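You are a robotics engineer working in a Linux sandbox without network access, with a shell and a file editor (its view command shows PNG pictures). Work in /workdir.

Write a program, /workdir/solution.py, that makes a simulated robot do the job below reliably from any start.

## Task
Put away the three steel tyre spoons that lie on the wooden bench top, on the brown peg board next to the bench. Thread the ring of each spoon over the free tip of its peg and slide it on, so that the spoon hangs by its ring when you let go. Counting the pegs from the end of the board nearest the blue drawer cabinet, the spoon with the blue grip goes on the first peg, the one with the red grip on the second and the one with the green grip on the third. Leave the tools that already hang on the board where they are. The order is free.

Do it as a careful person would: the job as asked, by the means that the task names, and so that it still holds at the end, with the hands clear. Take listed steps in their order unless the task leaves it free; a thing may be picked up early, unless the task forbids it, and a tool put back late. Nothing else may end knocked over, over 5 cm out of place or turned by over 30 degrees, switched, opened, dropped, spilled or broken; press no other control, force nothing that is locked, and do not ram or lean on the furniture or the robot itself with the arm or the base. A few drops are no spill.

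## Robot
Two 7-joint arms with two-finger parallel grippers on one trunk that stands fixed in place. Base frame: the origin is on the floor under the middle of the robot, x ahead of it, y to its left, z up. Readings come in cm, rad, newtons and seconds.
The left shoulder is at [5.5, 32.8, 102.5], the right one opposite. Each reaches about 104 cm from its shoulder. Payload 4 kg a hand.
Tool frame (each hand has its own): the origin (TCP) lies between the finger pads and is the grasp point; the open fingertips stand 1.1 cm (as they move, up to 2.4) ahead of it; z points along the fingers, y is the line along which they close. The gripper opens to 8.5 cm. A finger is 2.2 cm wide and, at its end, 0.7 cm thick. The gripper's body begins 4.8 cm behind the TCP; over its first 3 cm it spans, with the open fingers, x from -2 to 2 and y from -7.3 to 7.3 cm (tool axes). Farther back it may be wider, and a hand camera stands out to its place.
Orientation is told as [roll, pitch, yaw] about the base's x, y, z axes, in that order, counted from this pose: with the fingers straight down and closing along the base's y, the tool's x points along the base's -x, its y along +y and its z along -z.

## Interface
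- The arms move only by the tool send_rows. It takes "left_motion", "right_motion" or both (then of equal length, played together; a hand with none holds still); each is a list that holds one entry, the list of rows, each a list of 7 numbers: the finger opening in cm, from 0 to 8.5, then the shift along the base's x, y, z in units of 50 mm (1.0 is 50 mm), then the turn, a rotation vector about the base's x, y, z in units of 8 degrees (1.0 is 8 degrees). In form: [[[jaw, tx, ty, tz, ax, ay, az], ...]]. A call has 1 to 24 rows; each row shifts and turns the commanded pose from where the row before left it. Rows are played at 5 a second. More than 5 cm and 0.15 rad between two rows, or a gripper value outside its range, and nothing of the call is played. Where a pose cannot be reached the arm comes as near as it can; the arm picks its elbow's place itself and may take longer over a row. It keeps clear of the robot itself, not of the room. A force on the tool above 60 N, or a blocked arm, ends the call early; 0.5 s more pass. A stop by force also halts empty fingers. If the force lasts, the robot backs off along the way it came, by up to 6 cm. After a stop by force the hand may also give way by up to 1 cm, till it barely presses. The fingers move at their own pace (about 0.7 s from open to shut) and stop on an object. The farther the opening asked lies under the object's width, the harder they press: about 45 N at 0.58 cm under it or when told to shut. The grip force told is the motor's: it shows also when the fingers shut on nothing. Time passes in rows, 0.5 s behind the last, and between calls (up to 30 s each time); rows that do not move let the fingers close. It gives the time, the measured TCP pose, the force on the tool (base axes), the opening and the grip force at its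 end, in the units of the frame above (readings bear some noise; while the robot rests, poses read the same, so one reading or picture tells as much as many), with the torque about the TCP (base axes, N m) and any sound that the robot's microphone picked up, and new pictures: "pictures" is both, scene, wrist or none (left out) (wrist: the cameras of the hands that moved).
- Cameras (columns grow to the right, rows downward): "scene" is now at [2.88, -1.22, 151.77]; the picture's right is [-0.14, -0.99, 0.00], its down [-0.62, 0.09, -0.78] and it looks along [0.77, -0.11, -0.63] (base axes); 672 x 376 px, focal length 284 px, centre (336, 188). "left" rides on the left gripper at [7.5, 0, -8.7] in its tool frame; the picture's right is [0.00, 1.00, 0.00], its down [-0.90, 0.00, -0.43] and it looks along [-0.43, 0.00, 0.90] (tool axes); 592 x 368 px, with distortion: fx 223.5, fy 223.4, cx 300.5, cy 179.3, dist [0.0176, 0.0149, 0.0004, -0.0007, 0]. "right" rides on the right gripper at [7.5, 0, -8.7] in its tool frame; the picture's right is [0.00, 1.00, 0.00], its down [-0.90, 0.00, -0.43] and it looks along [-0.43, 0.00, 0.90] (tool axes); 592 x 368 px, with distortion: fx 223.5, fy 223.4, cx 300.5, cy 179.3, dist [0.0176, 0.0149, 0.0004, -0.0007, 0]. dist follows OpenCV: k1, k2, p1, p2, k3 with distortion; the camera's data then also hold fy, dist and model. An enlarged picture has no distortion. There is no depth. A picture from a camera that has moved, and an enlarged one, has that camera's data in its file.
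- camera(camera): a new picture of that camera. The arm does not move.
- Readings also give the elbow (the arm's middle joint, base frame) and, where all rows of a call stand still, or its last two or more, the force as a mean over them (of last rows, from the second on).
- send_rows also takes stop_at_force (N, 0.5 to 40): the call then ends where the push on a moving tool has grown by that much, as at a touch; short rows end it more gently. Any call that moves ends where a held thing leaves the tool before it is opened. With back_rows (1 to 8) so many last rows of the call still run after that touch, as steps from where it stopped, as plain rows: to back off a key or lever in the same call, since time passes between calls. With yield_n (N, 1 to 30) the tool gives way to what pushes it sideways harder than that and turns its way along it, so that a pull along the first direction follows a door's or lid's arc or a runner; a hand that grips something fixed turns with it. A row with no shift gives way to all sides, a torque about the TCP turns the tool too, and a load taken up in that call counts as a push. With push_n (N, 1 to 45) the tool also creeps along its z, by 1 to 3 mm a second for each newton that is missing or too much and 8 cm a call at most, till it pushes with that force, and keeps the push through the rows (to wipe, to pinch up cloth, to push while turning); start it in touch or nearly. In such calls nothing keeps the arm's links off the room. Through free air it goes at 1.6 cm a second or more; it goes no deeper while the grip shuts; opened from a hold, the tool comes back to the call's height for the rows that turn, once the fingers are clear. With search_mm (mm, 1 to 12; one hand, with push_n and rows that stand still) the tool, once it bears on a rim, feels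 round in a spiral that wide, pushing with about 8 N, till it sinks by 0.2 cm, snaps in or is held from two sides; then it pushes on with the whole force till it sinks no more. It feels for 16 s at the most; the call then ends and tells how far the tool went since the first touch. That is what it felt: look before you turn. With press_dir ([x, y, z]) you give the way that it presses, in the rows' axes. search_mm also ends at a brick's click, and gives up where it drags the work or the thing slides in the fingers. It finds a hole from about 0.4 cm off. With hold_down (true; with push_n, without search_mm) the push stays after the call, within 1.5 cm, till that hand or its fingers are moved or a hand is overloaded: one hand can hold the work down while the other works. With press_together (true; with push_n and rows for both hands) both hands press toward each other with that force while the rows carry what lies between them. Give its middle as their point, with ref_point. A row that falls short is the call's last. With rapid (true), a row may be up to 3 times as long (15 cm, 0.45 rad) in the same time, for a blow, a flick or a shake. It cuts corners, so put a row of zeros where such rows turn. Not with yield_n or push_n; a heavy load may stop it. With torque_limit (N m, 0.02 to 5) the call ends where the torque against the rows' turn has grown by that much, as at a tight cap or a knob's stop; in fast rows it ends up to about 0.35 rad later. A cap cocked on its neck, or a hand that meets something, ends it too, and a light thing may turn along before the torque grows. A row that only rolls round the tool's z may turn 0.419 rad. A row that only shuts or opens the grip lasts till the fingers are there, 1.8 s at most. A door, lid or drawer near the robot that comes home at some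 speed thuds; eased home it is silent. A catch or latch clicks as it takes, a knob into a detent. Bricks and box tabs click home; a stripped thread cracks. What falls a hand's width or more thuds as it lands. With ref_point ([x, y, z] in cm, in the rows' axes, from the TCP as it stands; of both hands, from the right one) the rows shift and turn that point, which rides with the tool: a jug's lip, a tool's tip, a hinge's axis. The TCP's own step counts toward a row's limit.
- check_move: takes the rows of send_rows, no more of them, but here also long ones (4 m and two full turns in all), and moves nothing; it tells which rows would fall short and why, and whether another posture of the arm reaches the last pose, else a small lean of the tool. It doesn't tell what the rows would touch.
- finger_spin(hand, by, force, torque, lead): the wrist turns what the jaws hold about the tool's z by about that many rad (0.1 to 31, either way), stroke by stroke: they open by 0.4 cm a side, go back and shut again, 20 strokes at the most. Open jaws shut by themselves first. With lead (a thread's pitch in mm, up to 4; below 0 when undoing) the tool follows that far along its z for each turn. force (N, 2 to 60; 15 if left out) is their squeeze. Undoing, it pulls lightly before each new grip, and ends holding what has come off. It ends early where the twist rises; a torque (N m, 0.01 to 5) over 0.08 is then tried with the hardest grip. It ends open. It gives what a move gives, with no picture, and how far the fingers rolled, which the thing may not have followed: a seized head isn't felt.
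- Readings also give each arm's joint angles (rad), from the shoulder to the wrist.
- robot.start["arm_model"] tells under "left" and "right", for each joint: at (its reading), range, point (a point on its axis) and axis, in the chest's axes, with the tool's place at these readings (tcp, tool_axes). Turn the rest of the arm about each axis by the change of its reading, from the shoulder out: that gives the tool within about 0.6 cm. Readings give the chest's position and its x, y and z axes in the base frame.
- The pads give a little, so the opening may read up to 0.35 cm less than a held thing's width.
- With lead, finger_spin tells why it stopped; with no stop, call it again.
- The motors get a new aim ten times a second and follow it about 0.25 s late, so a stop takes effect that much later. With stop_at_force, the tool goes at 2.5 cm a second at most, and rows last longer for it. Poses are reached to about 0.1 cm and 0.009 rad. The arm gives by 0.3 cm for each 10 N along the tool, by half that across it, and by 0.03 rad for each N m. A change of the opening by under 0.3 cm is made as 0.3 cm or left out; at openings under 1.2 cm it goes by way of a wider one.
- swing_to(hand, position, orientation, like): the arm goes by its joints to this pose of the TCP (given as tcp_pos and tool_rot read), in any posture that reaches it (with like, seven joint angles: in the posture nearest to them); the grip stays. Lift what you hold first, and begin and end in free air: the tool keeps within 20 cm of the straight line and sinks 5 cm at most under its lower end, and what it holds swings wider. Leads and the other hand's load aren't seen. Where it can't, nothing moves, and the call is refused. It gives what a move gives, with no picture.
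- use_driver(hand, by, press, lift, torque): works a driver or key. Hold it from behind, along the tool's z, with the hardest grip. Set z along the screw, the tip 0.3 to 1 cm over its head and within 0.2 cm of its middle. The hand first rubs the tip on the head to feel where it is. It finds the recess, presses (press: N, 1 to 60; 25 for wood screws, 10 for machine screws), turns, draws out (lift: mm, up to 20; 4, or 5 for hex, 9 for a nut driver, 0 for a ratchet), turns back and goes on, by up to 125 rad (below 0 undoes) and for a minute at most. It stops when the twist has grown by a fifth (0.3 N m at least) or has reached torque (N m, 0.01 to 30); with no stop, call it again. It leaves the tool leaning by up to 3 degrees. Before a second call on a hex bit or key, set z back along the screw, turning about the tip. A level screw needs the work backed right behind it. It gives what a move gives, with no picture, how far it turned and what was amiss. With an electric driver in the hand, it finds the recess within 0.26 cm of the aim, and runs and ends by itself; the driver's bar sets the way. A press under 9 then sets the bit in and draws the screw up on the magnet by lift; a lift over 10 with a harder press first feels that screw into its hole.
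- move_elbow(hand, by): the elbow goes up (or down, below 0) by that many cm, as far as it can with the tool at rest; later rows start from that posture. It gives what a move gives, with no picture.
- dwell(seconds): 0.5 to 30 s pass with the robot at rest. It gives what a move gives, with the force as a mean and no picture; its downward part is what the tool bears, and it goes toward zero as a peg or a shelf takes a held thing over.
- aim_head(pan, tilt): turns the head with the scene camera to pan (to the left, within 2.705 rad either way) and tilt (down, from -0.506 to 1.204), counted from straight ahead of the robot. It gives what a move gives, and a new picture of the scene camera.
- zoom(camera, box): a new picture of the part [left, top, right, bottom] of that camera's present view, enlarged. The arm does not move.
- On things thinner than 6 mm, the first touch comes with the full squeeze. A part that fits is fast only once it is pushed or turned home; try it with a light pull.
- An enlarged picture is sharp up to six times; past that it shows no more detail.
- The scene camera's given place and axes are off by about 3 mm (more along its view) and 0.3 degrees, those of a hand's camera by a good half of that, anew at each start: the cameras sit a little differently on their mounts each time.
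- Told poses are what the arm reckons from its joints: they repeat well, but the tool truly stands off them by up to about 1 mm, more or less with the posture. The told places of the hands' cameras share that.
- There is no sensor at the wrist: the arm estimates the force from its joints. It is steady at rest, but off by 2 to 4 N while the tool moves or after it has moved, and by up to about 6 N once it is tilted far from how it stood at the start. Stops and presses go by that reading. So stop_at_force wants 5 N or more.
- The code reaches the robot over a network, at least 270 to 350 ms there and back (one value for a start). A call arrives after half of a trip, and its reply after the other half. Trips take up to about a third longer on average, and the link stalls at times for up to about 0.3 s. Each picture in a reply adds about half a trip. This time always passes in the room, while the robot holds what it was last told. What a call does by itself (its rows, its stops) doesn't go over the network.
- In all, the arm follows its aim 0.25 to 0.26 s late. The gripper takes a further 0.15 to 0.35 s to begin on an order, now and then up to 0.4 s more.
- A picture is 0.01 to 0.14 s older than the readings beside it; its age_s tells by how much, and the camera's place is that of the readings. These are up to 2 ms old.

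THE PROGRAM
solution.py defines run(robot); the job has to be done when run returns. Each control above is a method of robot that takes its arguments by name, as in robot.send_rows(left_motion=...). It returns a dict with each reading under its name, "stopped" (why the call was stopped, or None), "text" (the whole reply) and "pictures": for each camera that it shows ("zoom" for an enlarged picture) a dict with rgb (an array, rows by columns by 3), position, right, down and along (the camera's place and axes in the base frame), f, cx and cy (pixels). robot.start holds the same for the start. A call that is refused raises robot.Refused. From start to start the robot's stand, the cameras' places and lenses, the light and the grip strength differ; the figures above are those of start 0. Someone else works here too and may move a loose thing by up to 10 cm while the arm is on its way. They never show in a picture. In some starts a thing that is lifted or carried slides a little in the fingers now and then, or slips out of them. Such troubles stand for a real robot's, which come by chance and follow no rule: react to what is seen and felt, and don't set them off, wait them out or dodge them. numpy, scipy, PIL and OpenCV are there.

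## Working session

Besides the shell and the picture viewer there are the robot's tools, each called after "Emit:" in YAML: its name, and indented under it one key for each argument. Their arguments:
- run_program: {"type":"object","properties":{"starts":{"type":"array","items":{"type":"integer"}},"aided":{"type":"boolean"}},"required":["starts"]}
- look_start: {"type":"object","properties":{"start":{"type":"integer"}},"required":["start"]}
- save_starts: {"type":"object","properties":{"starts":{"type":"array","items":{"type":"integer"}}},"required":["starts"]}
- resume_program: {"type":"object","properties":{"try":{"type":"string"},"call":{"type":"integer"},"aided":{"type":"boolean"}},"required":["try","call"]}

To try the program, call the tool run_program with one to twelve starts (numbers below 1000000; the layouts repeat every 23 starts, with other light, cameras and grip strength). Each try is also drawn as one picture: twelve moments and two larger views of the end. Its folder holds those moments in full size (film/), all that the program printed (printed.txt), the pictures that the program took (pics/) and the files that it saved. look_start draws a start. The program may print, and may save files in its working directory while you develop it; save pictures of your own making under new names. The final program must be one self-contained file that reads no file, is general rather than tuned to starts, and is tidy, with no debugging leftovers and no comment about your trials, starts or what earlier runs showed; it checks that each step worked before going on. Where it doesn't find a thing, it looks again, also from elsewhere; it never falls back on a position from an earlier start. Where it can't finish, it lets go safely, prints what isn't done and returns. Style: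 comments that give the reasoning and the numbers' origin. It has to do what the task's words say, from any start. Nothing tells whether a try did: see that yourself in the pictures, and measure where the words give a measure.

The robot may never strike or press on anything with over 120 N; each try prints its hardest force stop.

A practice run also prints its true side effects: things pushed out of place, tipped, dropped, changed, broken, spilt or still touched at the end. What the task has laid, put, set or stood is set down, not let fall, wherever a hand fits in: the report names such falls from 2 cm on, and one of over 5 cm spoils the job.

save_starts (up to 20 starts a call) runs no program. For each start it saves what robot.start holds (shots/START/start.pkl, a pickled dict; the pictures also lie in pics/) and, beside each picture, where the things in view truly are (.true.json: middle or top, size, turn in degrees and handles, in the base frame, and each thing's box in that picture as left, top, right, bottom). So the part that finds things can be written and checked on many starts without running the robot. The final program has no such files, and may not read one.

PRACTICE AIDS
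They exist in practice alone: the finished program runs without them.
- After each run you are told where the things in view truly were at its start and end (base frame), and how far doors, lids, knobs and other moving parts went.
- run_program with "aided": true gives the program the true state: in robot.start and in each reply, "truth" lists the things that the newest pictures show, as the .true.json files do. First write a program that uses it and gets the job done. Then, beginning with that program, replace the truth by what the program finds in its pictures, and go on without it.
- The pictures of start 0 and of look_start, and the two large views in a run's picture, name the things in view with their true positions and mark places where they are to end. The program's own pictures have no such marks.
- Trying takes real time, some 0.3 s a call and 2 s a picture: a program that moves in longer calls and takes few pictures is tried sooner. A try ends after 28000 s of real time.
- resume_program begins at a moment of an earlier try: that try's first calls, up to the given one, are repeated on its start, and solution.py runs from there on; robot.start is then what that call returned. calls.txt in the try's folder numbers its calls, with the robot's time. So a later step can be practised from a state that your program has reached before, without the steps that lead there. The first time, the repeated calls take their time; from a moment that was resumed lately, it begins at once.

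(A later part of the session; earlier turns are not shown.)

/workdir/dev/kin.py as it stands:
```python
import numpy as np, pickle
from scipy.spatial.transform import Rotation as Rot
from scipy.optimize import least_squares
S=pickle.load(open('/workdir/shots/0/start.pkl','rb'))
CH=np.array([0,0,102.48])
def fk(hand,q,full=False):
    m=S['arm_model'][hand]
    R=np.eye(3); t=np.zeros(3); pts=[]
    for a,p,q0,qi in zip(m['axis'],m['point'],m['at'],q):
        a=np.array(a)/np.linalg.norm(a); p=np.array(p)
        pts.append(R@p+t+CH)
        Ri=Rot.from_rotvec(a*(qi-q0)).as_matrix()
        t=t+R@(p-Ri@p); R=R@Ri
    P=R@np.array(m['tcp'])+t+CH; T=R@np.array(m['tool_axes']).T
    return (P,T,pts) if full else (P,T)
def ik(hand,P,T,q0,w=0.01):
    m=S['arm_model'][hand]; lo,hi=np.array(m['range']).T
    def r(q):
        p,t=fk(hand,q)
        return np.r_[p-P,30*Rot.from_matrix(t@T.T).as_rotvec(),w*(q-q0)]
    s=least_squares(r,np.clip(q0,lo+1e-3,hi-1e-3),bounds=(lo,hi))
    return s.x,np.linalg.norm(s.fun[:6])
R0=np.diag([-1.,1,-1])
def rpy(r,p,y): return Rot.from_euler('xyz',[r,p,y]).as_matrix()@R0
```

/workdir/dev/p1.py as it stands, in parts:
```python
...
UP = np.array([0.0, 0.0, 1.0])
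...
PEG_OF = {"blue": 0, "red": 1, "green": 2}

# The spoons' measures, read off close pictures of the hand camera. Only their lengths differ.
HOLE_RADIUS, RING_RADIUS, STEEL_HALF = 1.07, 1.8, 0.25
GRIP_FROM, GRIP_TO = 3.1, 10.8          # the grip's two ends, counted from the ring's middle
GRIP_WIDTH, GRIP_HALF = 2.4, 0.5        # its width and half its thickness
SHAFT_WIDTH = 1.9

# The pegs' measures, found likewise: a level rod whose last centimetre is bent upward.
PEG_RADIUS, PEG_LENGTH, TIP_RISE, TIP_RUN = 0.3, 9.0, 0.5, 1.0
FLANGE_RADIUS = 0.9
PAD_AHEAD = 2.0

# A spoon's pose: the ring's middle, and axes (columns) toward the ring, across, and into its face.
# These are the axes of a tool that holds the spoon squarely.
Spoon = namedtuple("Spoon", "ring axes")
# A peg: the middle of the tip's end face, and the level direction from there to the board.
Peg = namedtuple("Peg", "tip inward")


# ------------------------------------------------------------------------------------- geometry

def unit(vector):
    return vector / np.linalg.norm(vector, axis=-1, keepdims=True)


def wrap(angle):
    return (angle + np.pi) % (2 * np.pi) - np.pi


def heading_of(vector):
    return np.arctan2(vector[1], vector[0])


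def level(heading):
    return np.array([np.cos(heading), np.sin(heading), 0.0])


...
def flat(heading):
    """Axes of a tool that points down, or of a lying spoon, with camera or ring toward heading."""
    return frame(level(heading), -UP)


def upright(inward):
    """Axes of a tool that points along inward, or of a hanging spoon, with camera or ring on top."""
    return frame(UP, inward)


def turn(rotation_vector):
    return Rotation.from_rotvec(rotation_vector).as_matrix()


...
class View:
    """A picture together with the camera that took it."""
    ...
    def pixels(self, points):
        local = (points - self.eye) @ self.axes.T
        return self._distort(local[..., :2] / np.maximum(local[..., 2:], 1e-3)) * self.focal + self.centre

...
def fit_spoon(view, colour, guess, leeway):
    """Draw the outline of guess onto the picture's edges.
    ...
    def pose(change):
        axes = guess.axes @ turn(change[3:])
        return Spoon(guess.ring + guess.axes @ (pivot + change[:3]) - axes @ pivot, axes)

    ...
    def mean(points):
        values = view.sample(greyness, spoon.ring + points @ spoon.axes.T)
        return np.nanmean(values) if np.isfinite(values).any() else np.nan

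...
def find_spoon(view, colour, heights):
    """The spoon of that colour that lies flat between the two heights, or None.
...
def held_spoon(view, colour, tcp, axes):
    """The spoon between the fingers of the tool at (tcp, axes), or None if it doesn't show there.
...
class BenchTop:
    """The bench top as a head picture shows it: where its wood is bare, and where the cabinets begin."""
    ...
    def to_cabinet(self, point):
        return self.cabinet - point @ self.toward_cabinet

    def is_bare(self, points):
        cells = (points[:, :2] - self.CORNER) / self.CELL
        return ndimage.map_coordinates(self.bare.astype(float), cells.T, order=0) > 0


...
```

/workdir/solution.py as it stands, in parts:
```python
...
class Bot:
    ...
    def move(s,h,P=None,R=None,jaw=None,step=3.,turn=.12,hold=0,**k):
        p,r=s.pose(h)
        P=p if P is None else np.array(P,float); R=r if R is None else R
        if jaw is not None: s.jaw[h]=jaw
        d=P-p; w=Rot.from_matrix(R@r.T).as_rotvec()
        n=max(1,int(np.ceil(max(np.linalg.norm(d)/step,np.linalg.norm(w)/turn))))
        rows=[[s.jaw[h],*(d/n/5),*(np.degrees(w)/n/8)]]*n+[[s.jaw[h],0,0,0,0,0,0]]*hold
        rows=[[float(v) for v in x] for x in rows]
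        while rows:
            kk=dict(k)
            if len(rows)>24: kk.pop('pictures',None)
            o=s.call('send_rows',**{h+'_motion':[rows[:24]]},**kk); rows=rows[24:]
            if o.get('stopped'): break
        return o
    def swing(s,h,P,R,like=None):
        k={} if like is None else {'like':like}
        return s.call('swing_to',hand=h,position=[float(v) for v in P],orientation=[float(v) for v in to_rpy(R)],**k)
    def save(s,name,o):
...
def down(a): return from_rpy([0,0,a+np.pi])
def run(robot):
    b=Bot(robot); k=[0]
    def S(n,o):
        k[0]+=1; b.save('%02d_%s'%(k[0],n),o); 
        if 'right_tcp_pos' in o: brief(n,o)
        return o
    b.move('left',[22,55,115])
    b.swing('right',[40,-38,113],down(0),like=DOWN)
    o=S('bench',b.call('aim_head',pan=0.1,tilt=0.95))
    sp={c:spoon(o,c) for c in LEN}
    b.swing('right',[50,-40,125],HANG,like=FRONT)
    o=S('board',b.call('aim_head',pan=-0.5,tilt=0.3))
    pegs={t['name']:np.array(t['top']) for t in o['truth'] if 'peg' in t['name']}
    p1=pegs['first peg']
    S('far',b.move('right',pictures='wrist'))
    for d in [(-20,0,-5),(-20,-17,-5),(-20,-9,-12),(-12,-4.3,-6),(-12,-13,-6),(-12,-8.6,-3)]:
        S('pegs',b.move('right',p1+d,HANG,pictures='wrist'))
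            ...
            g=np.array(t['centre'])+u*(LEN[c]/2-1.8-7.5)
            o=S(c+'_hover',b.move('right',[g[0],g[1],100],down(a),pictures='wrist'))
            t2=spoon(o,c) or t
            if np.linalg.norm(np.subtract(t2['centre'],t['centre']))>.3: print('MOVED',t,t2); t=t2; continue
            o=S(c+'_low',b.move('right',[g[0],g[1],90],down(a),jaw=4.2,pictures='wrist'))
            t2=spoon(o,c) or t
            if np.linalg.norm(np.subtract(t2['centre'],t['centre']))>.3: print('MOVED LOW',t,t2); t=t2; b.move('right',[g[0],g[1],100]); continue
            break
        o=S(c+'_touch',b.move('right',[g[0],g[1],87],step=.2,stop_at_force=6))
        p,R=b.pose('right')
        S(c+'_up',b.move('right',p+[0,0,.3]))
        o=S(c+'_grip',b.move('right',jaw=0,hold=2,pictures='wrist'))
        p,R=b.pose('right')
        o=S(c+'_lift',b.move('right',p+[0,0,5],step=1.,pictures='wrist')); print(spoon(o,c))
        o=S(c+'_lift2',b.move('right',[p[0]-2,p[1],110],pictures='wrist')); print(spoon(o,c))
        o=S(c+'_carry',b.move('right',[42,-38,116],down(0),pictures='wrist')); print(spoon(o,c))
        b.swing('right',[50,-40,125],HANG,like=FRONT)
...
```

```bash
cd /workdir; python3 - <<'EOF'
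s=open('dev/p1.py').read()
s=s.replace('GRIP_FROM, GRIP_TO = 3.1, 10.8          #','GRIP_FROM, GRIP_TO = 3.05, 10.85        #')
s=s.replace('''SHAFT_WIDTH = 1.9
''','''SHAFT_WIDTH = 1.9
BLADE_END = {"blue": 24.5, "red": 22.0, "green": 29.5}      # also from the ring's middle
''')
s=s.replace('''FLANGE_RADIUS = 0.9
PAD_AHEAD = 2.0
''','''FLANGE_RADIUS = 0.9
KNOB_DEPTH = 3.5                        # the drawers' knobs stand out so far over the cabinets' foot

# The hand. With the jaws narrowed the fingertips stand 2.2 ahead of the TCP, and 2.35 when shut on a
# grip. Lifted 0.3 off the bench before they shut, they hold a lying spoon's middle 2.0 ahead of it.
NARROW, WIDE = 4.2, 8.5
TIPS_AHEAD, TIPS_LIFT, PAD_AHEAD = 2.2, 0.3, 2.0
# Its outline seen along the fingers (tool x, y): camera, wrist housing, open fingers, wrist.
HAND_OUTLINE = np.array([[x, side * y, 0.0] for x, y in ((10, 2), (8.5, 4.6), (2, 7.3), (-2, 7.3), (-4.7, 2))
                         for side in (-1, 1)])
# How far from the ring to take hold, best first. Up to 9.7 the pads lie wholly on the grip and the
# camera, 7.5 from the TCP, sees the hole. Farther down the shaft will do to move a spoon on the bench.
HOLDS_TO_HANG = (8.2, 8.9, 9.6)
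HOLDS_TO_SHIFT = (8.2, 9.6, 12.2, 13.2, 14.2)
MOST_TILT = np.radians(25)              # tipped further in the fingers, the camera would meet the peg

# Stations in the free air beside the robot's own shoulders, each with the joint angles of a posture
# that has the elbow up and the wrist joints near the middle of their ranges.
Station = namedtuple("Station", "tcp posture")
HOME = {"right": Station(np.array([40.0, -38.0, 115.0]), [-0.09, 0.07, 0.07, 1.45, 0.0, 1.62, 0.16]),
        "left": Station(np.array([26.0, 52.0, 115.0]), [-0.6, 0.05, 0.0, 1.55, 0.0, 1.55, 0.6])}
FRONT = Station(np.array([50.0, -40.0, 132.0]), [0.1, -0.35, 0.25, 2.27, 0.3, -0.4, -0.2])
''')
open('dev/p1.py','w').write(s)
EOF
cat > dev/p2.py <<'EOF'


# --------------------------------------------------------------------------------------- motion

class Setback(Exception):
    """A step didn't work out; the text says how."""


class Link:
    """The robot's controls, with the newest readings kept."""

    def __init__(self, robot):
        self.robot = robot
        self.readings = dict(robot.start)

    def call(self, control, **arguments):
        try:
            reply = getattr(self.robot, control)(**arguments)
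        except self.robot.Refused as refusal:
            raise Setback(f"{control} was refused ({refusal})") from None
        self.readings.update(reply)
        return reply

    def view(self, control, picture, **arguments):
        return View(self.call(control, **arguments)["pictures"][picture])


class Arm:
    """One arm: where its tool is, what it can reach, and moves to a given pose."""

    ZERO_AXES = np.diag([-1.0, 1.0, -1.0])      # the tool's axes when roll, pitch and yaw read zero

    def __init__(self, link, side):
        self.link, self.side, self.jaw = link, side, WIDE
        model = link.readings["arm_model"][side]
        shoulder, elbow, wrist = np.array(model["point"])[[1, 3, 5]]
        self.shoulder = link.readings["chest position"] + shoulder @ np.array(link.readings["chest axes"])
        # 1.5 short of the stretched arm leaves the elbow bent by 0.4 rad.
        self.span = np.linalg.norm(elbow - shoulder) + np.linalg.norm(wrist - elbow) - 1.5
        self.hand_length = np.linalg.norm(model["tcp"] - wrist)

    @property
    def tcp(self):
        return np.array(self.link.readings[f"{self.side}_tcp_pos"], float)

    @property
    def axes(self):
        return Rotation.from_euler("xyz", self.link.readings[f"{self.side}_tool_rot"]).as_matrix() @ self.ZERO_AXES

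    @property
    def holding(self):
        """Whether something keeps the shut jaws apart; the grip force shows on nothing too."""
        return self.jaw == 0 and self.link.readings[f"{self.side}_opening"] > 0.3

    def spare_reach(self, tcp):
        """How much farther out than tcp the tool could stand, pointing down."""
        wrist = tcp + self.hand_length * UP - self.shoulder
        return np.sqrt(max(self.span ** 2 - wrist[2] ** 2, 0)) - np.linalg.norm(wrist[:2])

    def within_reach(self, tcp):
        return tcp + min(self.spare_reach(tcp), 0) * level(heading_of(tcp - self.shoulder))

    def look(self):
        return self.link.view("camera", self.side, camera=self.side)

    def _send(self, shifts, turns, **options):
        rows = np.column_stack([np.full(len(shifts), self.jaw), shifts / 5, np.degrees(turns) / 8])
        return self.link.call("send_rows", **{f"{self.side}_motion": [rows.tolist()]}, **options)["stopped"]

    def set_jaw(self, opening):
        """Open or shut. The still rows let the squeeze build up, or a freed spoon come to rest."""
        self.jaw = opening
        self._send(np.zeros((3, 3)), np.zeros((3, 3)))

    def _go(self, tcp, axes, step, **options):
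        """A straight move, eased in and out so as not to jerk a load. Gives the reason if it is stopped."""
        shift, rotation = tcp - self.tcp, Rotation.from_matrix(axes @ self.axes.T).as_rotvec()
        count = int(max(np.linalg.norm(shift) / step, np.linalg.norm(rotation) / 0.12)) + 2
        shares = np.minimum(np.minimum(np.arange(count), np.arange(count)[::-1]) + 1, 2.0)
        shares /= shares.sum()
        for part in np.array_split(shares, -(-count // 24)):
            stopped = self._send(np.outer(part, shift), np.outer(part, rotation), **options)
            if stopped:
                return stopped
        return None

    def move(self, tcp, axes=None, step=3.5, guard=None):
        """Go to a pose, by step cm a row, giving up at a push of guard newtons."""
        options = {} if guard is None else {"stop_at_force": guard}
        stopped = self._go(tcp, self.axes if axes is None else axes, step, **options)
        if stopped:
            raise Setback(f"a move was stopped ({stopped})")
        if np.linalg.norm(self.tcp - tcp) > 1.0:
            raise Setback(f"the {self.side} hand fell short of its aim")

    def feel(self, shift, step):
        """Creep along shift until the tool touches; 6 N is just above the force reading's drift."""
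        return self._go(self.tcp + shift, self.axes, step, stop_at_force=6) is not None

    def travel(self, tcp, heading):
        """Move with the tool down, and turn it the way round that the last joint's range allows."""
        def unwound(place, angle):
            outward = heading_of(place - self.shoulder)
            return outward + wrap(angle - outward)

        now, goal = unwound(self.tcp, heading_of(self.axes[:, 0])), unwound(tcp, heading)
        if abs(goal - now) > 2.5:
            self.move((self.tcp + tcp) / 2, flat((now + goal) / 2))
        self.move(tcp, flat(goal))

    def swing(self, station, axes):
        with warnings.catch_warnings():
            # With the tool level, roll and yaw share an axis; any split between them is right.
            warnings.simplefilter("ignore")
            angles = Rotation.from_matrix(axes @ self.ZERO_AXES).as_euler("xyz")
        stopped = self.link.call("swing_to", hand=self.side, position=station.tcp.tolist(),
                                 orientation=angles.tolist(), like=station.posture)["stopped"]
        if stopped:
            raise Setback(f"a swing was stopped ({stopped})")


# ------------------------------------------------------------------------------------------ job

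def grip_middle(spoon):
    return spoon.ring - spoon.axes[:, 0] * (GRIP_FROM + GRIP_TO) / 2


def grasp_point(spoon, hold):
    return spoon.ring - hold * spoon.axes[:, 0] + PAD_AHEAD * UP


def tilt_of(held):
    """How far a spoon, given in the tool's axes, has tipped with its blade away from the hand."""
    return np.arctan2(-held.axes[2, 0], held.axes[0, 0])


class Job:
    def __init__(self, robot):
        self.link = Link(robot)
        self.right, self.left = Arm(self.link, "right"), Arm(self.link, "left")
        self.heights = (65.0, 105.0)    # of a lying spoon's middle: any work bench, until it is measured
        self.bench_middle = None
        self.bench_view = None
        self.pegs = []
        self.taken_from = None          # where the spoon in the hand lay; it can go back there

    # ---- stations

    def go_home(self, arm):
        """Bring a hand to its place beside the bench, pointing down with the camera ahead."""
        home = HOME[arm.side]
        if arm.axes[2, 2] > -0.95:
            self.go_front()
        elif arm.tcp[2] < self.heights[0] + 11:
            self.rise(arm)
        if arm.axes[2, 2] < -0.95 and np.linalg.norm(arm.tcp - home.tcp) > 2:
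            arm.travel(home.tcp, 0.0)
        elif np.trace(arm.axes.T @ flat(0.0)) < 2.99:
            arm.swing(home, flat(0.0))

    def go_front(self):
        """Bring the right hand to its place before the board, level and with the camera on top."""
        arm = self.right
        if arm.axes[2, 2] < -0.95:
            arm.swing(FRONT, upright(level(0.0)))
        elif np.linalg.norm(arm.tcp - FRONT.tcp) > 2:
            arm.move(FRONT.tcp, upright(level(0.0)))

    def rise(self, arm):
        """Straight up till fingers and spoon are over all that lies about, then on to carrying height."""
        arm.move(arm.tcp + max(self.heights[0] + PAD_AHEAD + 4 - arm.tcp[2], 0) * UP, step=1.5)
        arm.move(arm.within_reach(arm.tcp + 9 * UP))

    # ---- looking

    def locate(self, colour):
        """Find a spoon on the bench with the head, or failing that with the hand from above."""
        for pan in (0.1, 0.6, -0.4):
            view = self.link.view("aim_head", "scene", pan=pan, tilt=0.95)
            if pan == 0.1:
                self.bench_view = view
            spoon = find_spoon(view, colour, self.heights)
            if spoon is not None:
                # Enlarged four times, the grip's size gives its distance to about a centimetre.
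                size = np.array(view.rgb.shape[1::-1])
                corner = np.clip(view.pixels(grip_middle(spoon)) - size / 8, 0, size * 0.75).astype(int)
                box = np.r_[corner, corner + size // 4].tolist()
                spoon = self.lying(self.link.view("zoom", "zoom", camera="scene", box=box), colour, self.heights)
            if spoon is not None:
                return spoon
        self.go_home(self.right)
        for sideways in (15.0, 35.0, 55.0):
            self.right.travel(self.right.within_reach(HOME["right"].tcp + [0, sideways, -3]), 0.0)
            spoon = self.lying(self.right.look(), colour, self.heights)
            if spoon is not None:
                break
        self.go_home(self.right)
        return spoon

    @staticmethod
    def lying(view, colour, heights):
        """The lying spoon with its pose refined by its outline, or None."""
        spoon = find_spoon(view, colour, heights)
        if spoon is None:
            return None
        height_leeway = 0.1 + (heights[1] - heights[0]) / 4
        spoon, shares = fit_spoon(view, colour, spoon, np.array([2, 2, height_leeway, 0.01, 0.01, 0.2]))
        return Spoon(spoon.ring, flat(heading_of(spoon.axes[:, 0]))) if shares["side"] > 0.5 else None

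    def bench_top(self, height):
        return BenchTop(self.bench_view, height - GRIP_HALF, self.bench_middle)

    def survey_bench(self):
        spoons = [spoon for spoon in map(self.locate, PEG_OF) if spoon is not None]
        if not spoons:
            raise Setback("no spoon is to be seen on the bench")
        self.bench_middle = np.mean([grip_middle(spoon) for spoon in spoons], axis=0)
        self.heights = (self.bench_middle[2],) * 2

    def views_about(self, tcp, inward, sideways, upward):
        """Pictures from four corners about tcp. Rows of like pegs need the change of height to match up."""
        views = []
        for side, up in ((-1, -1), (-0.7, 1), (1, 0.7), (0.7, -1)):
            self.right.move(tcp + side * sideways * np.cross(UP, inward) + up * upward * UP, upright(inward))
            views.append(self.right.look())
        return views

    def survey_pegs(self):
        """Find the row of pegs from afar, then count and measure its first three from nearby."""
        self.go_front()
        row = []
        # The camera looks 25 degrees down, and the tips' end faces look up: so from above.
        for heading, offset in ((0.0, [0, 0, 10]), (0.0, [5, -10, 4]), (-0.6, [0, -12, 14]), (0.3, [0, 8, 18])):
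            views = self.views_about(FRONT.tcp + offset, level(heading), 7.0, 4.0)
            row, _ = find_pegs(views, 35.0, self.bench_middle)
            if row:
                break
        for standoff in (9.0, 12.0, 15.0, 7.0):
            if not row:
                break
            first, second = row[:2]
            # Before the middle one of the three, or one peg back if the row's beginning was missed.
            middle = second.tip if standoff == 9.0 else (first.tip + second.tip) / 2
            views = self.views_about(middle - standoff * first.inward - 0.5 * UP, first.inward, 7.0, 2.0)
            near_row, begins = find_pegs(views, standoff + 10.0, self.bench_middle)
            gaps = np.linalg.norm(np.diff([peg.tip for peg in near_row[:3]], axis=0), axis=-1)
            if begins and len(near_row) >= 3 and np.ptp(gaps) < 0.15 * gaps.min():
                self.pegs = near_row[:3]
                return
            row = near_row or row
        raise Setback("the first three pegs of the board were not found")

    def in_hand(self, arm, colour):
        """The held spoon's pose in the tool's axes, from a new picture."""
        for _ in range(2):
            view = arm.look()
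            if not arm.holding:
                raise Setback("it slipped out of the fingers")
            spoon = held_spoon(view, colour, arm.tcp, arm.axes)
            if spoon is not None:
                return Spoon((spoon.ring - arm.tcp) @ arm.axes, arm.axes.T @ spoon.axes)
        raise Setback("it doesn't show between the fingers")

    def fit_to_hang(self, colour):
        """The pose in the right hand, provided the spoon can still be hung as it sits there."""
        held = self.in_hand(self.right, colour)
        # With the ring under 4 from the pads, fingers and peg would come within a centimetre or two.
        if abs(tilt_of(held)) > MOST_TILT or not 4.0 < held.ring[0] < 11.0:
            raise Setback("it has slid too far in the fingers")
        return held

    def hangs(self, colour):
        """Whether the spoon shows upright before the board, with its ring round its peg's rod."""
        peg = self.pegs[PEG_OF[colour]]
        axes = upright(peg.inward)
        rest = peg.tip - (TIP_RISE + HOLE_RADIUS - PEG_RADIUS) * UP
        for sideways in (0.0, 2.0):
            self.right.move(rest - 8 * peg.inward - 6 * UP + sideways * axes[:, 1], axes)
            view = self.right.look()
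            for depth in (4.5, 2.5, 6.5):
                guess = Spoon(rest + depth * peg.inward, axes)
                spoon, shares = fit_spoon(view, colour, guess, np.array([0.5, 0.5, 2, 0.1, 0.05, 0.05]))
                miss = (spoon.ring - rest) @ axes
                if min(shares.values()) > 0.5 and np.hypot(*miss[:2]) < 0.6 and TIP_RUN < miss[2] < PEG_LENGTH:
                    return True
        return False

    # ---- at the bench

    @staticmethod
    def room(arm, top, spoon, hold):
        """The lesser of the hand's gap to the drawers' knobs and the arm's spare reach, at this grasp."""
        tcp = grasp_point(spoon, hold)
        gap = top.to_cabinet(tcp + HAND_OUTLINE @ spoon.axes.T).min() - KNOB_DEPTH
        return min(gap, arm.spare_reach(tcp + 4 * UP) + 1.5)

    def best_hold(self, arm, top, spoon, holds):
        # The head's picture is off by up to about a centimetre at the cabinet; twice that is kept free.
        return next((hold for hold in holds if self.room(arm, top, spoon, hold) > 2.0), None)

    def still_there(self, arm, colour, spoon):
        """The spoon's pose from close above; someone may have moved it while the hand came down."""
        seen, shares = fit_spoon(arm.look(), colour, spoon, np.array([0.5, 0.5, 0.2, 0.01, 0.01, 0.05]))
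        if shares["side"] < 0.5 or shares["end"] < 0.4 or np.linalg.norm(seen.ring - spoon.ring) > 0.7:
            raise Setback("it no longer lies where it did")
        return Spoon(seen.ring, flat(heading_of(seen.axes[:, 0])))

    def grasp(self, arm, colour, spoon, hold):
        """Come down on a lying spoon, looking on the way, and shut the fingers on it."""
        self.go_home(arm)
        for _ in range(3):
            arm.travel(arm.within_reach(grasp_point(spoon, hold) + 12 * UP), heading_of(spoon.axes[:, 0]))
            expected, spoon = spoon, self.lying(arm.look(), colour, (spoon.ring[2] - 4, spoon.ring[2] + 4))
            if spoon is None:
                raise Setback("it doesn't show under the hand")
            self.heights = (spoon.ring[2],) * 2
            if self.room(arm, self.bench_top(spoon.ring[2]), spoon, hold) < 0.7:
                raise Setback("it now lies where this grasp has no room")
            if np.linalg.norm(spoon.ring - expected.ring) < 2.5:
                break
        # At 2 above the grasp the fingertips still clear anything that lies flat on the bench.
        arm.jaw = NARROW
        arm.move(grasp_point(spoon, hold) + 2 * UP, spoon.axes, guard=15)
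        spoon = self.still_there(arm, colour, spoon)
        arm.move(grasp_point(spoon, hold) + 1.2 * UP, spoon.axes)
        # A grip is only 1 thick, so the bench's height is taken by touch. The picture has it to 0.4.
        touched = arm.feel(-2.6 * UP, 0.2)
        height = arm.tcp[2] - TIPS_AHEAD + GRIP_HALF
        if not touched or abs(height - spoon.ring[2]) > 0.7:
            raise Setback("the fingertips didn't meet the bench beside it")
        arm.move(arm.tcp + TIPS_LIFT * UP)
        spoon = self.still_there(arm, colour, spoon)
        self.heights = (height,) * 2
        self.taken_from = Spoon(np.r_[spoon.ring[:2], height], spoon.axes)
        arm.set_jaw(0.0)
        if not SHAFT_WIDTH - 0.4 < self.link.readings[f"{arm.side}_opening"] < GRIP_WIDTH + 0.4:
            arm.set_jaw(NARROW)
            raise Setback("the fingers didn't shut on it")

    def lay_down(self, arm, colour):
        """Set the held spoon down where it lay, blade first if it has tipped, and let go."""
        try:
            held = self.in_hand(arm, colour)
        except Setback:
            held = Spoon(np.array([HOLDS_TO_HANG[0], 0, PAD_AHEAD]), np.eye(3))
        place, tilt = self.taken_from, max(tilt_of(held), 0)
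        hold = held.ring[0] / np.cos(tilt)
        tcp = grasp_point(place, hold)
        # The blade lands on its own spot, and the spoon swivels level about it as the hand sinks.
        blade_down = tcp + (BLADE_END[colour] - hold) * (np.sin(tilt) * UP - (1 - np.cos(tilt)) * place.axes[:, 0])
        if arm.holding:
            arm.travel(arm.within_reach(blade_down + 4 * UP), heading_of(place.axes[:, 0]))
            arm.move(blade_down + UP, guard=15)
            arm.move(tcp + 0.8 * UP, guard=15)
            arm.feel(-1.5 * UP, 0.2)
        arm.set_jaw(NARROW)

    def free_place(self, arm, top, colour, spoon, hold):
        """The nearest bare place to which arm can move the spoon for the right hand to take it well."""
        outline_points = np.array([[-along, across, 0] for along in np.arange(-2, BLADE_END[colour] + 1)
                                   for across in (-3, -1.5, 0, 1.5, 3)])
        shifts = [np.array([x, y, 0.0]) for x in range(-25, 26) for y in range(-30, 31)]
        for shift in sorted(shifts, key=np.linalg.norm):
            place = Spoon(spoon.ring + shift, spoon.axes)
            if self.room(self.right, top, place, HOLDS_TO_HANG[0]) < 2.5 or self.room(arm, top, place, hold) < 2.0:
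                continue
            points = place.ring + outline_points @ spoon.axes.T
            along, across, _ = ((spoon.ring - points) @ spoon.axes).T
            its_own = (np.abs(across) < 2.6) & (along > -2.8) & (along < BLADE_END[colour] + 1)
            if np.all(top.is_bare(points) | its_own):
                return place
        return None

    def shift(self, top, colour, spoon):
        """Move a spoon that lies too near the drawers, or too far left, to where it can be taken."""
        for arm in (self.right, self.left):
            hold = self.best_hold(arm, top, spoon, HOLDS_TO_SHIFT)
            place = hold and self.free_place(arm, top, colour, spoon, hold)
            if place:
                break
        else:
            raise Setback("neither hand can get at it where it lies")
        self.grasp(arm, colour, spoon, hold)
        # A centimetre and a half clears the bench, and stays under the lowest knobs.
        arm.move(arm.tcp + 1.5 * UP, step=1.0)
        arm.move(arm.tcp + place.ring - spoon.ring, step=1.5)
        self.taken_from = Spoon(self.taken_from.ring + place.ring - spoon.ring, spoon.axes)
        arm.move(arm.tcp - 0.7 * UP, guard=15)
        arm.feel(-1.5 * UP, 0.2)
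        arm.set_jaw(NARROW)
        self.clear_away(colour)

    def fetch(self, colour):
        """Pick a spoon off the bench with the right hand and hold it up before the board."""
        for _ in range(3):
            spoon = self.locate(colour)
            if spoon is None:
                raise LookupError
            top = self.bench_top(spoon.ring[2])
            hold = self.best_hold(self.right, top, spoon, HOLDS_TO_HANG)
            if hold:
                break
            self.go_home(self.right)
            self.shift(top, colour, spoon)
        else:
            raise Setback("it couldn't be brought within reach")
        self.grasp(self.right, colour, spoon, hold)
        self.rise(self.right)
        self.fit_to_hang(colour)
        self.go_home(self.right)
        self.go_front()

    def clear_away(self, colour):
        """Whatever state a step ended in: leave the hands empty, open and off the bench."""
        for arm in (self.left, self.right):
            if arm.holding:
                if arm.axes[2, 2] > -0.95:
                    self.go_home(arm)
                self.lay_down(arm, colour)
            if arm.jaw < NARROW:
                arm.set_jaw(NARROW)
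            if np.linalg.norm(arm.tcp - HOME[arm.side].tcp) > 2:
                self.go_home(arm)
            arm.jaw = WIDE

    # ---- at the board

    def bring_ring(self, held, peg, place, **options):
        """Put the ring's middle at place with the spoon upright, however it sits in the fingers."""
        axes = upright(peg.inward) @ turn([0, -tilt_of(held), 0])
        self.right.move(place - axes @ held.ring, axes, **options)

    def ring_miss(self, held, peg, place):
        """Where the ring is from place: upward, sideways and toward the board."""
        return (self.right.tcp + self.right.axes @ held.ring - place) @ upright(peg.inward)

    def thread(self, colour, peg):
        """Pass the ring over the peg's tip, slide it to the middle of the rod and lower it onto it."""
        # Midway between the heights of tip and rod, the hole clears both by 0.5.
        entry = peg.tip - TIP_RISE / 2 * UP
        before, behind = entry - 2.0 * peg.inward, entry + 2.0 * peg.inward
        middle = peg.tip - TIP_RISE * UP + PEG_LENGTH / 2 * peg.inward
        play = HOLE_RADIUS - PEG_RADIUS
        self.bring_ring(self.fit_to_hang(colour), peg, entry - 8.0 * peg.inward)
        held = self.fit_to_hang(colour)
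        for _ in range(6):
            self.bring_ring(held, peg, before, step=1.5)
            held = self.fit_to_hang(colour)
            if np.hypot(*self.ring_miss(held, peg, before)[:2]) > 0.25:
                continue
            try:
                self.bring_ring(held, peg, behind, step=0.5, guard=7)
            except Setback as setback:
                print(f"{colour} spoon, at the peg's tip: {setback}")
            # A ring that meets the tip may tip back in the fingers unfelt, so the picture decides.
            held = self.fit_to_hang(colour)
            miss = self.ring_miss(held, peg, behind)
            if np.hypot(*miss[:2]) < play + 0.4 and miss[2] > -1.0:
                break
            self.right.move(self.right.tcp - 3.0 * peg.inward, step=0.5)
            held = self.fit_to_hang(colour)
        else:
            raise Setback("its ring didn't go over the peg's tip")
        self.bring_ring(held, peg, middle, step=0.5, guard=10)
        borne = self.right.feel(-(play + 0.7) * UP, 0.1)
        miss = self.ring_miss(self.in_hand(self.right, colour), peg, middle - play * UP)
        if np.hypot(*miss[:2]) > (0.6 if borne else 0.35) or abs(miss[2]) > 2.5:
            raise Setback("its ring didn't come to rest on the peg")

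    def unthread(self, colour, peg):
        """Draw the held spoon back from the board, lifting its ring over the tip if it is on the peg."""
        entry = peg.tip - TIP_RISE / 2 * UP
        miss = self.ring_miss(self.in_hand(self.right, colour), peg, entry)
        if miss[2] > -5.0:
            self.right.move(self.right.tcp - upright(peg.inward)[:, :2] @ miss[:2], step=0.3)
            self.right.move(self.right.tcp - (miss[2] + 5.0) * peg.inward, step=0.5, guard=15)

    def hang(self, colour):
        peg = self.pegs[PEG_OF[colour]]
        try:
            self.thread(colour, peg)
        except Setback as setback:
            if self.right.holding:
                self.unthread(colour, peg)
                raise
            # It may have come loose with its ring already on the peg.
            print(f"{colour} spoon: {setback}")
        self.right.set_jaw(NARROW)
        self.right.move(self.right.tcp - 4 * peg.inward, step=1.0)
        self.right.jaw = WIDE
        if not self.hangs(colour):
            raise Setback("it doesn't hang on its peg")

    def put_away(self, colour):
        """Hang one spoon, beginning afresh from a new look at the bench after each setback."""
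        for _ in range(6):
            try:
                self.fetch(colour)
                self.hang(colour)
                self.go_front()
                return
            except Setback as setback:
                print(f"{colour} spoon: {setback}")
                self.clear_away(colour)
            except LookupError:
                print(f"{colour} spoon: it isn't to be seen on the bench")
                return

    def do(self):
        """Gives the colours of the spoons that are seen to hang in the end."""
        # The left hand only helps out, and keeps out of the right one's way and the head's view.
        self.left.move(HOME["left"].tcp)
        self.right.swing(HOME["right"], flat(0.0))
        self.survey_bench()
        self.survey_pegs()
        self.go_front()
        # Blue goes first since its blade may lie where a finger has to go for the green one.
        for colour in ("blue", "green", "red"):
            self.put_away(colour)
        self.go_front()
        hung = [colour for colour in PEG_OF if self.hangs(colour)]
        self.go_front()
        return hung


def run(robot):
    job = Job(robot)
    try:
        hung = job.do()
    except Setback as setback:
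        print(f"Not finished: {setback}")
        return
    for colour in PEG_OF:
        print(f"The {colour} spoon hangs on peg {PEG_OF[colour] + 1}." if colour in hung
              else f"Not done: the {colour} spoon is not on its peg.")
EOF
cat > dev/dbg.py <<'EOF'


# ---- development wrapper
import pickle, builtins, time as _time, traceback
_run = run
def _log(*a):
    with open('log.txt', 'a') as f: builtins.print(*a, file=f)
def print(*a):
    _log('>>', *a); builtins.print(*a)
np.set_printoptions(precision=2, suppress=True, linewidth=170)
def _trace(cls, name):
    f = getattr(cls, name)
    static = isinstance(cls.__dict__[name], staticmethod)
    def g(*a, **k):
        r = f(*a, **k)
        out = r
        if isinstance(r, Spoon): out = ('ring', r.ring, 'u', r.axes[:, 0].round(3))
        _log('   ', name, [x for x in a if isinstance(x, (str, float))], '->', out)
        return r
    setattr(cls, name, staticmethod(g) if static else g)
for _n in ('locate', 'lying', 'in_hand', 'hangs', 'still_there', 'ring_miss', 'best_hold', 'free_place'): _trace(Job, _n)
_fp = find_pegs
def find_pegs(*a):
    r = _fp(*a); _log('    pegs', [p.tip for p in r[0]], r[0][0].inward if r[0] else '', r[1]); return r
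_call = Link.call
def _c(self, control, **k):
    r = _call(self, control, **k)
    self.n = getattr(self, 'n', 0) + 1
    h = 'left' if 'left_motion' in k or k.get('hand') == 'left' or k.get('camera') == 'left' else 'right'
    R = self.readings
    _log(self.n, control, h[0], R['time'], R[h + '_tcp_pos'], 'F', R[h + '_contact_force'], 'w', R[h + '_opening'], R[h + '_grip_force'], 'q', np.array(R[h + '_joint angles']), (r.get('stopped') or '')[:110],
         [l for l in r['text'].split('\n') if 'sound' in l or 'hear' in l or 'microph' in l] or '')
    if r.get('pictures'):
        pickle.dump({**R, **r}, open('%03d.pkl' % self.n, 'wb'))
    return r
Link.call = _c
EOF
cat > dev/build.sh <<'EOF'
#!/bin/sh
cd /workdir
if [ "$1" = clean ]; then cat dev/p1.py dev/p2.py > solution.py; else cat dev/p1.py dev/p2.py dev/dbg.py $2 > solution.py; fi
python3 -c "import ast;ast.parse(open('solution.py').read())"
EOF
chmod +x dev/build.sh; dev/build.sh
python3 - <<'EOF'
import sys; sys.path.insert(0,'/workdir/dev')
from kin import *
np.set_printoptions(precision=2,suppress=True,linewidth=150)
for q0 in ([-.6,.05,0,1.55,0,1.55,.6],[.6,.05,0,1.55,0,1.55,-.6]):
    print(ik('left',np.array([26,52,115.]),rpy(0,0,np.pi),np.array(q0)))
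print(ik('right',np.array([50,-40,132.]),np.array([[0,0,1.],[0,-1,0],[1,0,0]]),np.array([0.1, -0.35, 0.25, 2.27, 0.3, -0.4, -0.2])))
EOF
```

```text
(array([-0.66, -0.09,  0.09,  1.61,  0.01,  1.62,  0.75]), np.float64(1.2927464185726783e-06))
(array([ 0.86, -0.43,  1.04,  1.64,  0.37,  1.72,  0.2 ]), np.float64(1.087167786545082e-05))
(array([ 0.28, -0.45,  0.44,  2.26,  0.44, -0.28, -0.23]), np.float64(5.801202947125987e-06))
```

Emit:
run_program:
  starts: [4]

```text
start 4: the program ran to its end; ended at 72 s after 49 calls; force stops 0; side effects: none; picture: runs/007_start4/film.png
truly, at the start (base frame, cm): kart tyre spoon middle [28.0, 1.9, 86.5], turned 0.0 degrees; kart tyre spoon middle [35.9, 22.0, 86.5], turned 90.0 degrees; second peg top [75.9, -45.5, 138.3], turned -90.0 degrees; kart tyre spoon middle [43.6, -3.0, 86.5], turned 90.0 degrees; first peg top [75.9, -36.9, 138.3], turned -90.0 degrees; shop rag middle [35.8, 40.2, 86.1], its own corners [[45.7, 29.8, 86.1], [46.3, 49.5, 86.1], [26.4, 50.2, 86.1], [25.8, 30.5, 86.1]], 100% lying open; green valve cap drawer middle [70.3, 31.5, 114.5], slid to 0.0 (shut 0.0, open 14.0); snap-in stem drawer middle [70.3, 31.5, 106.0], slid to 0.0 (shut 0.0, open 14.0); black valve cap drawer middle [70.3, 45.0, 114.5], slid to 0.0 (shut 0.0, open 14.0); seventy millimetre extension drawer middle [70.3, 45.0, 106.0], slid to -0.0 (shut 0.0, open 14.0); wheel bolt middle [69.8, 32.2, 97.8], turned -104.0 degrees; black bolt drawer middle [70.3, 31.5, 97.5], slid to 0.0 (shut 0.0, open 14.0); silver valve cap drawer middle [70.3, 18.0, 114.5], slid to 0.0 (shut 0.0, open 14.0); clamp-in stem drawer middle [70.3, 18.0, 106.0], slid to 0.0 (shut 0.0, open 14.0); wheel bolt middle [69.8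, 45.4, 97.8], turned -90.0 degrees; chrome bolt drawer middle [70.3, 45.0, 97.5], slid to 0.0 (shut 0.0, open 14.0)
truly, at the end (base frame, cm): kart tyre spoon middle [28.0, 1.9, 86.5], turned 0.0 degrees; third peg top [75.9, -54.1, 138.3], turned -90.0 degrees; kart tyre spoon middle [35.9, 22.0, 86.5], turned 90.0 degrees; second peg top [75.9, -45.5, 138.3], turned -90.0 degrees; kart tyre spoon middle [43.6, -3.0, 86.5], turned 90.0 degrees; first peg top [75.9, -36.9, 138.3], turned -90.0 degrees; hub nut spanner middle [76.5, -62.7, 122.3], turned -90.0 degrees; shop rag middle [35.8, 40.2, 86.1], its own corners [[45.7, 29.8, 86.1], [46.3, 49.5, 86.1], [26.4, 50.2, 86.1], [25.8, 30.5, 86.1]], 100% lying open; hub ring middle [33.0, 79.7, 86.5], turned -90.0 degrees; fifty millimetre extension drawer middle [70.3, -9.0, 114.5], slid to 0.0 (shut 0.0, open 14.0); black valve cap drawer middle [70.3, 45.0, 114.5], slid to 0.0 (shut 0.0, open 14.0)
truly, parts that move: green valve cap drawer slides from 0 (shut) to 140 (open) mm: 0 at the start, 0 to 0 on the way, 0 at the end; snap-in stem drawer slides from 0 (shut) to 140 (open) mm: 0 at the start, 0 to 0 on the way, 0 at the end; black valve cap drawer slides from 0 (shut) to 140 (open) mm: 0 at the start, 0 to 0 on the way, 0 at the end; seventy millimetre extension drawer slides from 0 (shut) to 140 (open) mm: -0 at the start, -0 to -0 on the way, -0 at the end; black bolt drawer slides from 0 (shut) to 140 (open) mm: 0 at the start, 0 to 0 on the way, 0 at the end; silver valve cap drawer slides from 0 (shut) to 140 (open) mm: 0 at the start, 0 to 0 on the way, 0 at the end; clamp-in stem drawer slides from 0 (shut) to 140 (open) mm: 0 at the start, 0 to 0 on the way, 0 at the end; chrome bolt drawer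 slides from 0 (shut) to 140 (open) mm: 0 at the start, 0 to 0 on the way, 0 at the end
Not finished: the first three pegs of the board were not found
```

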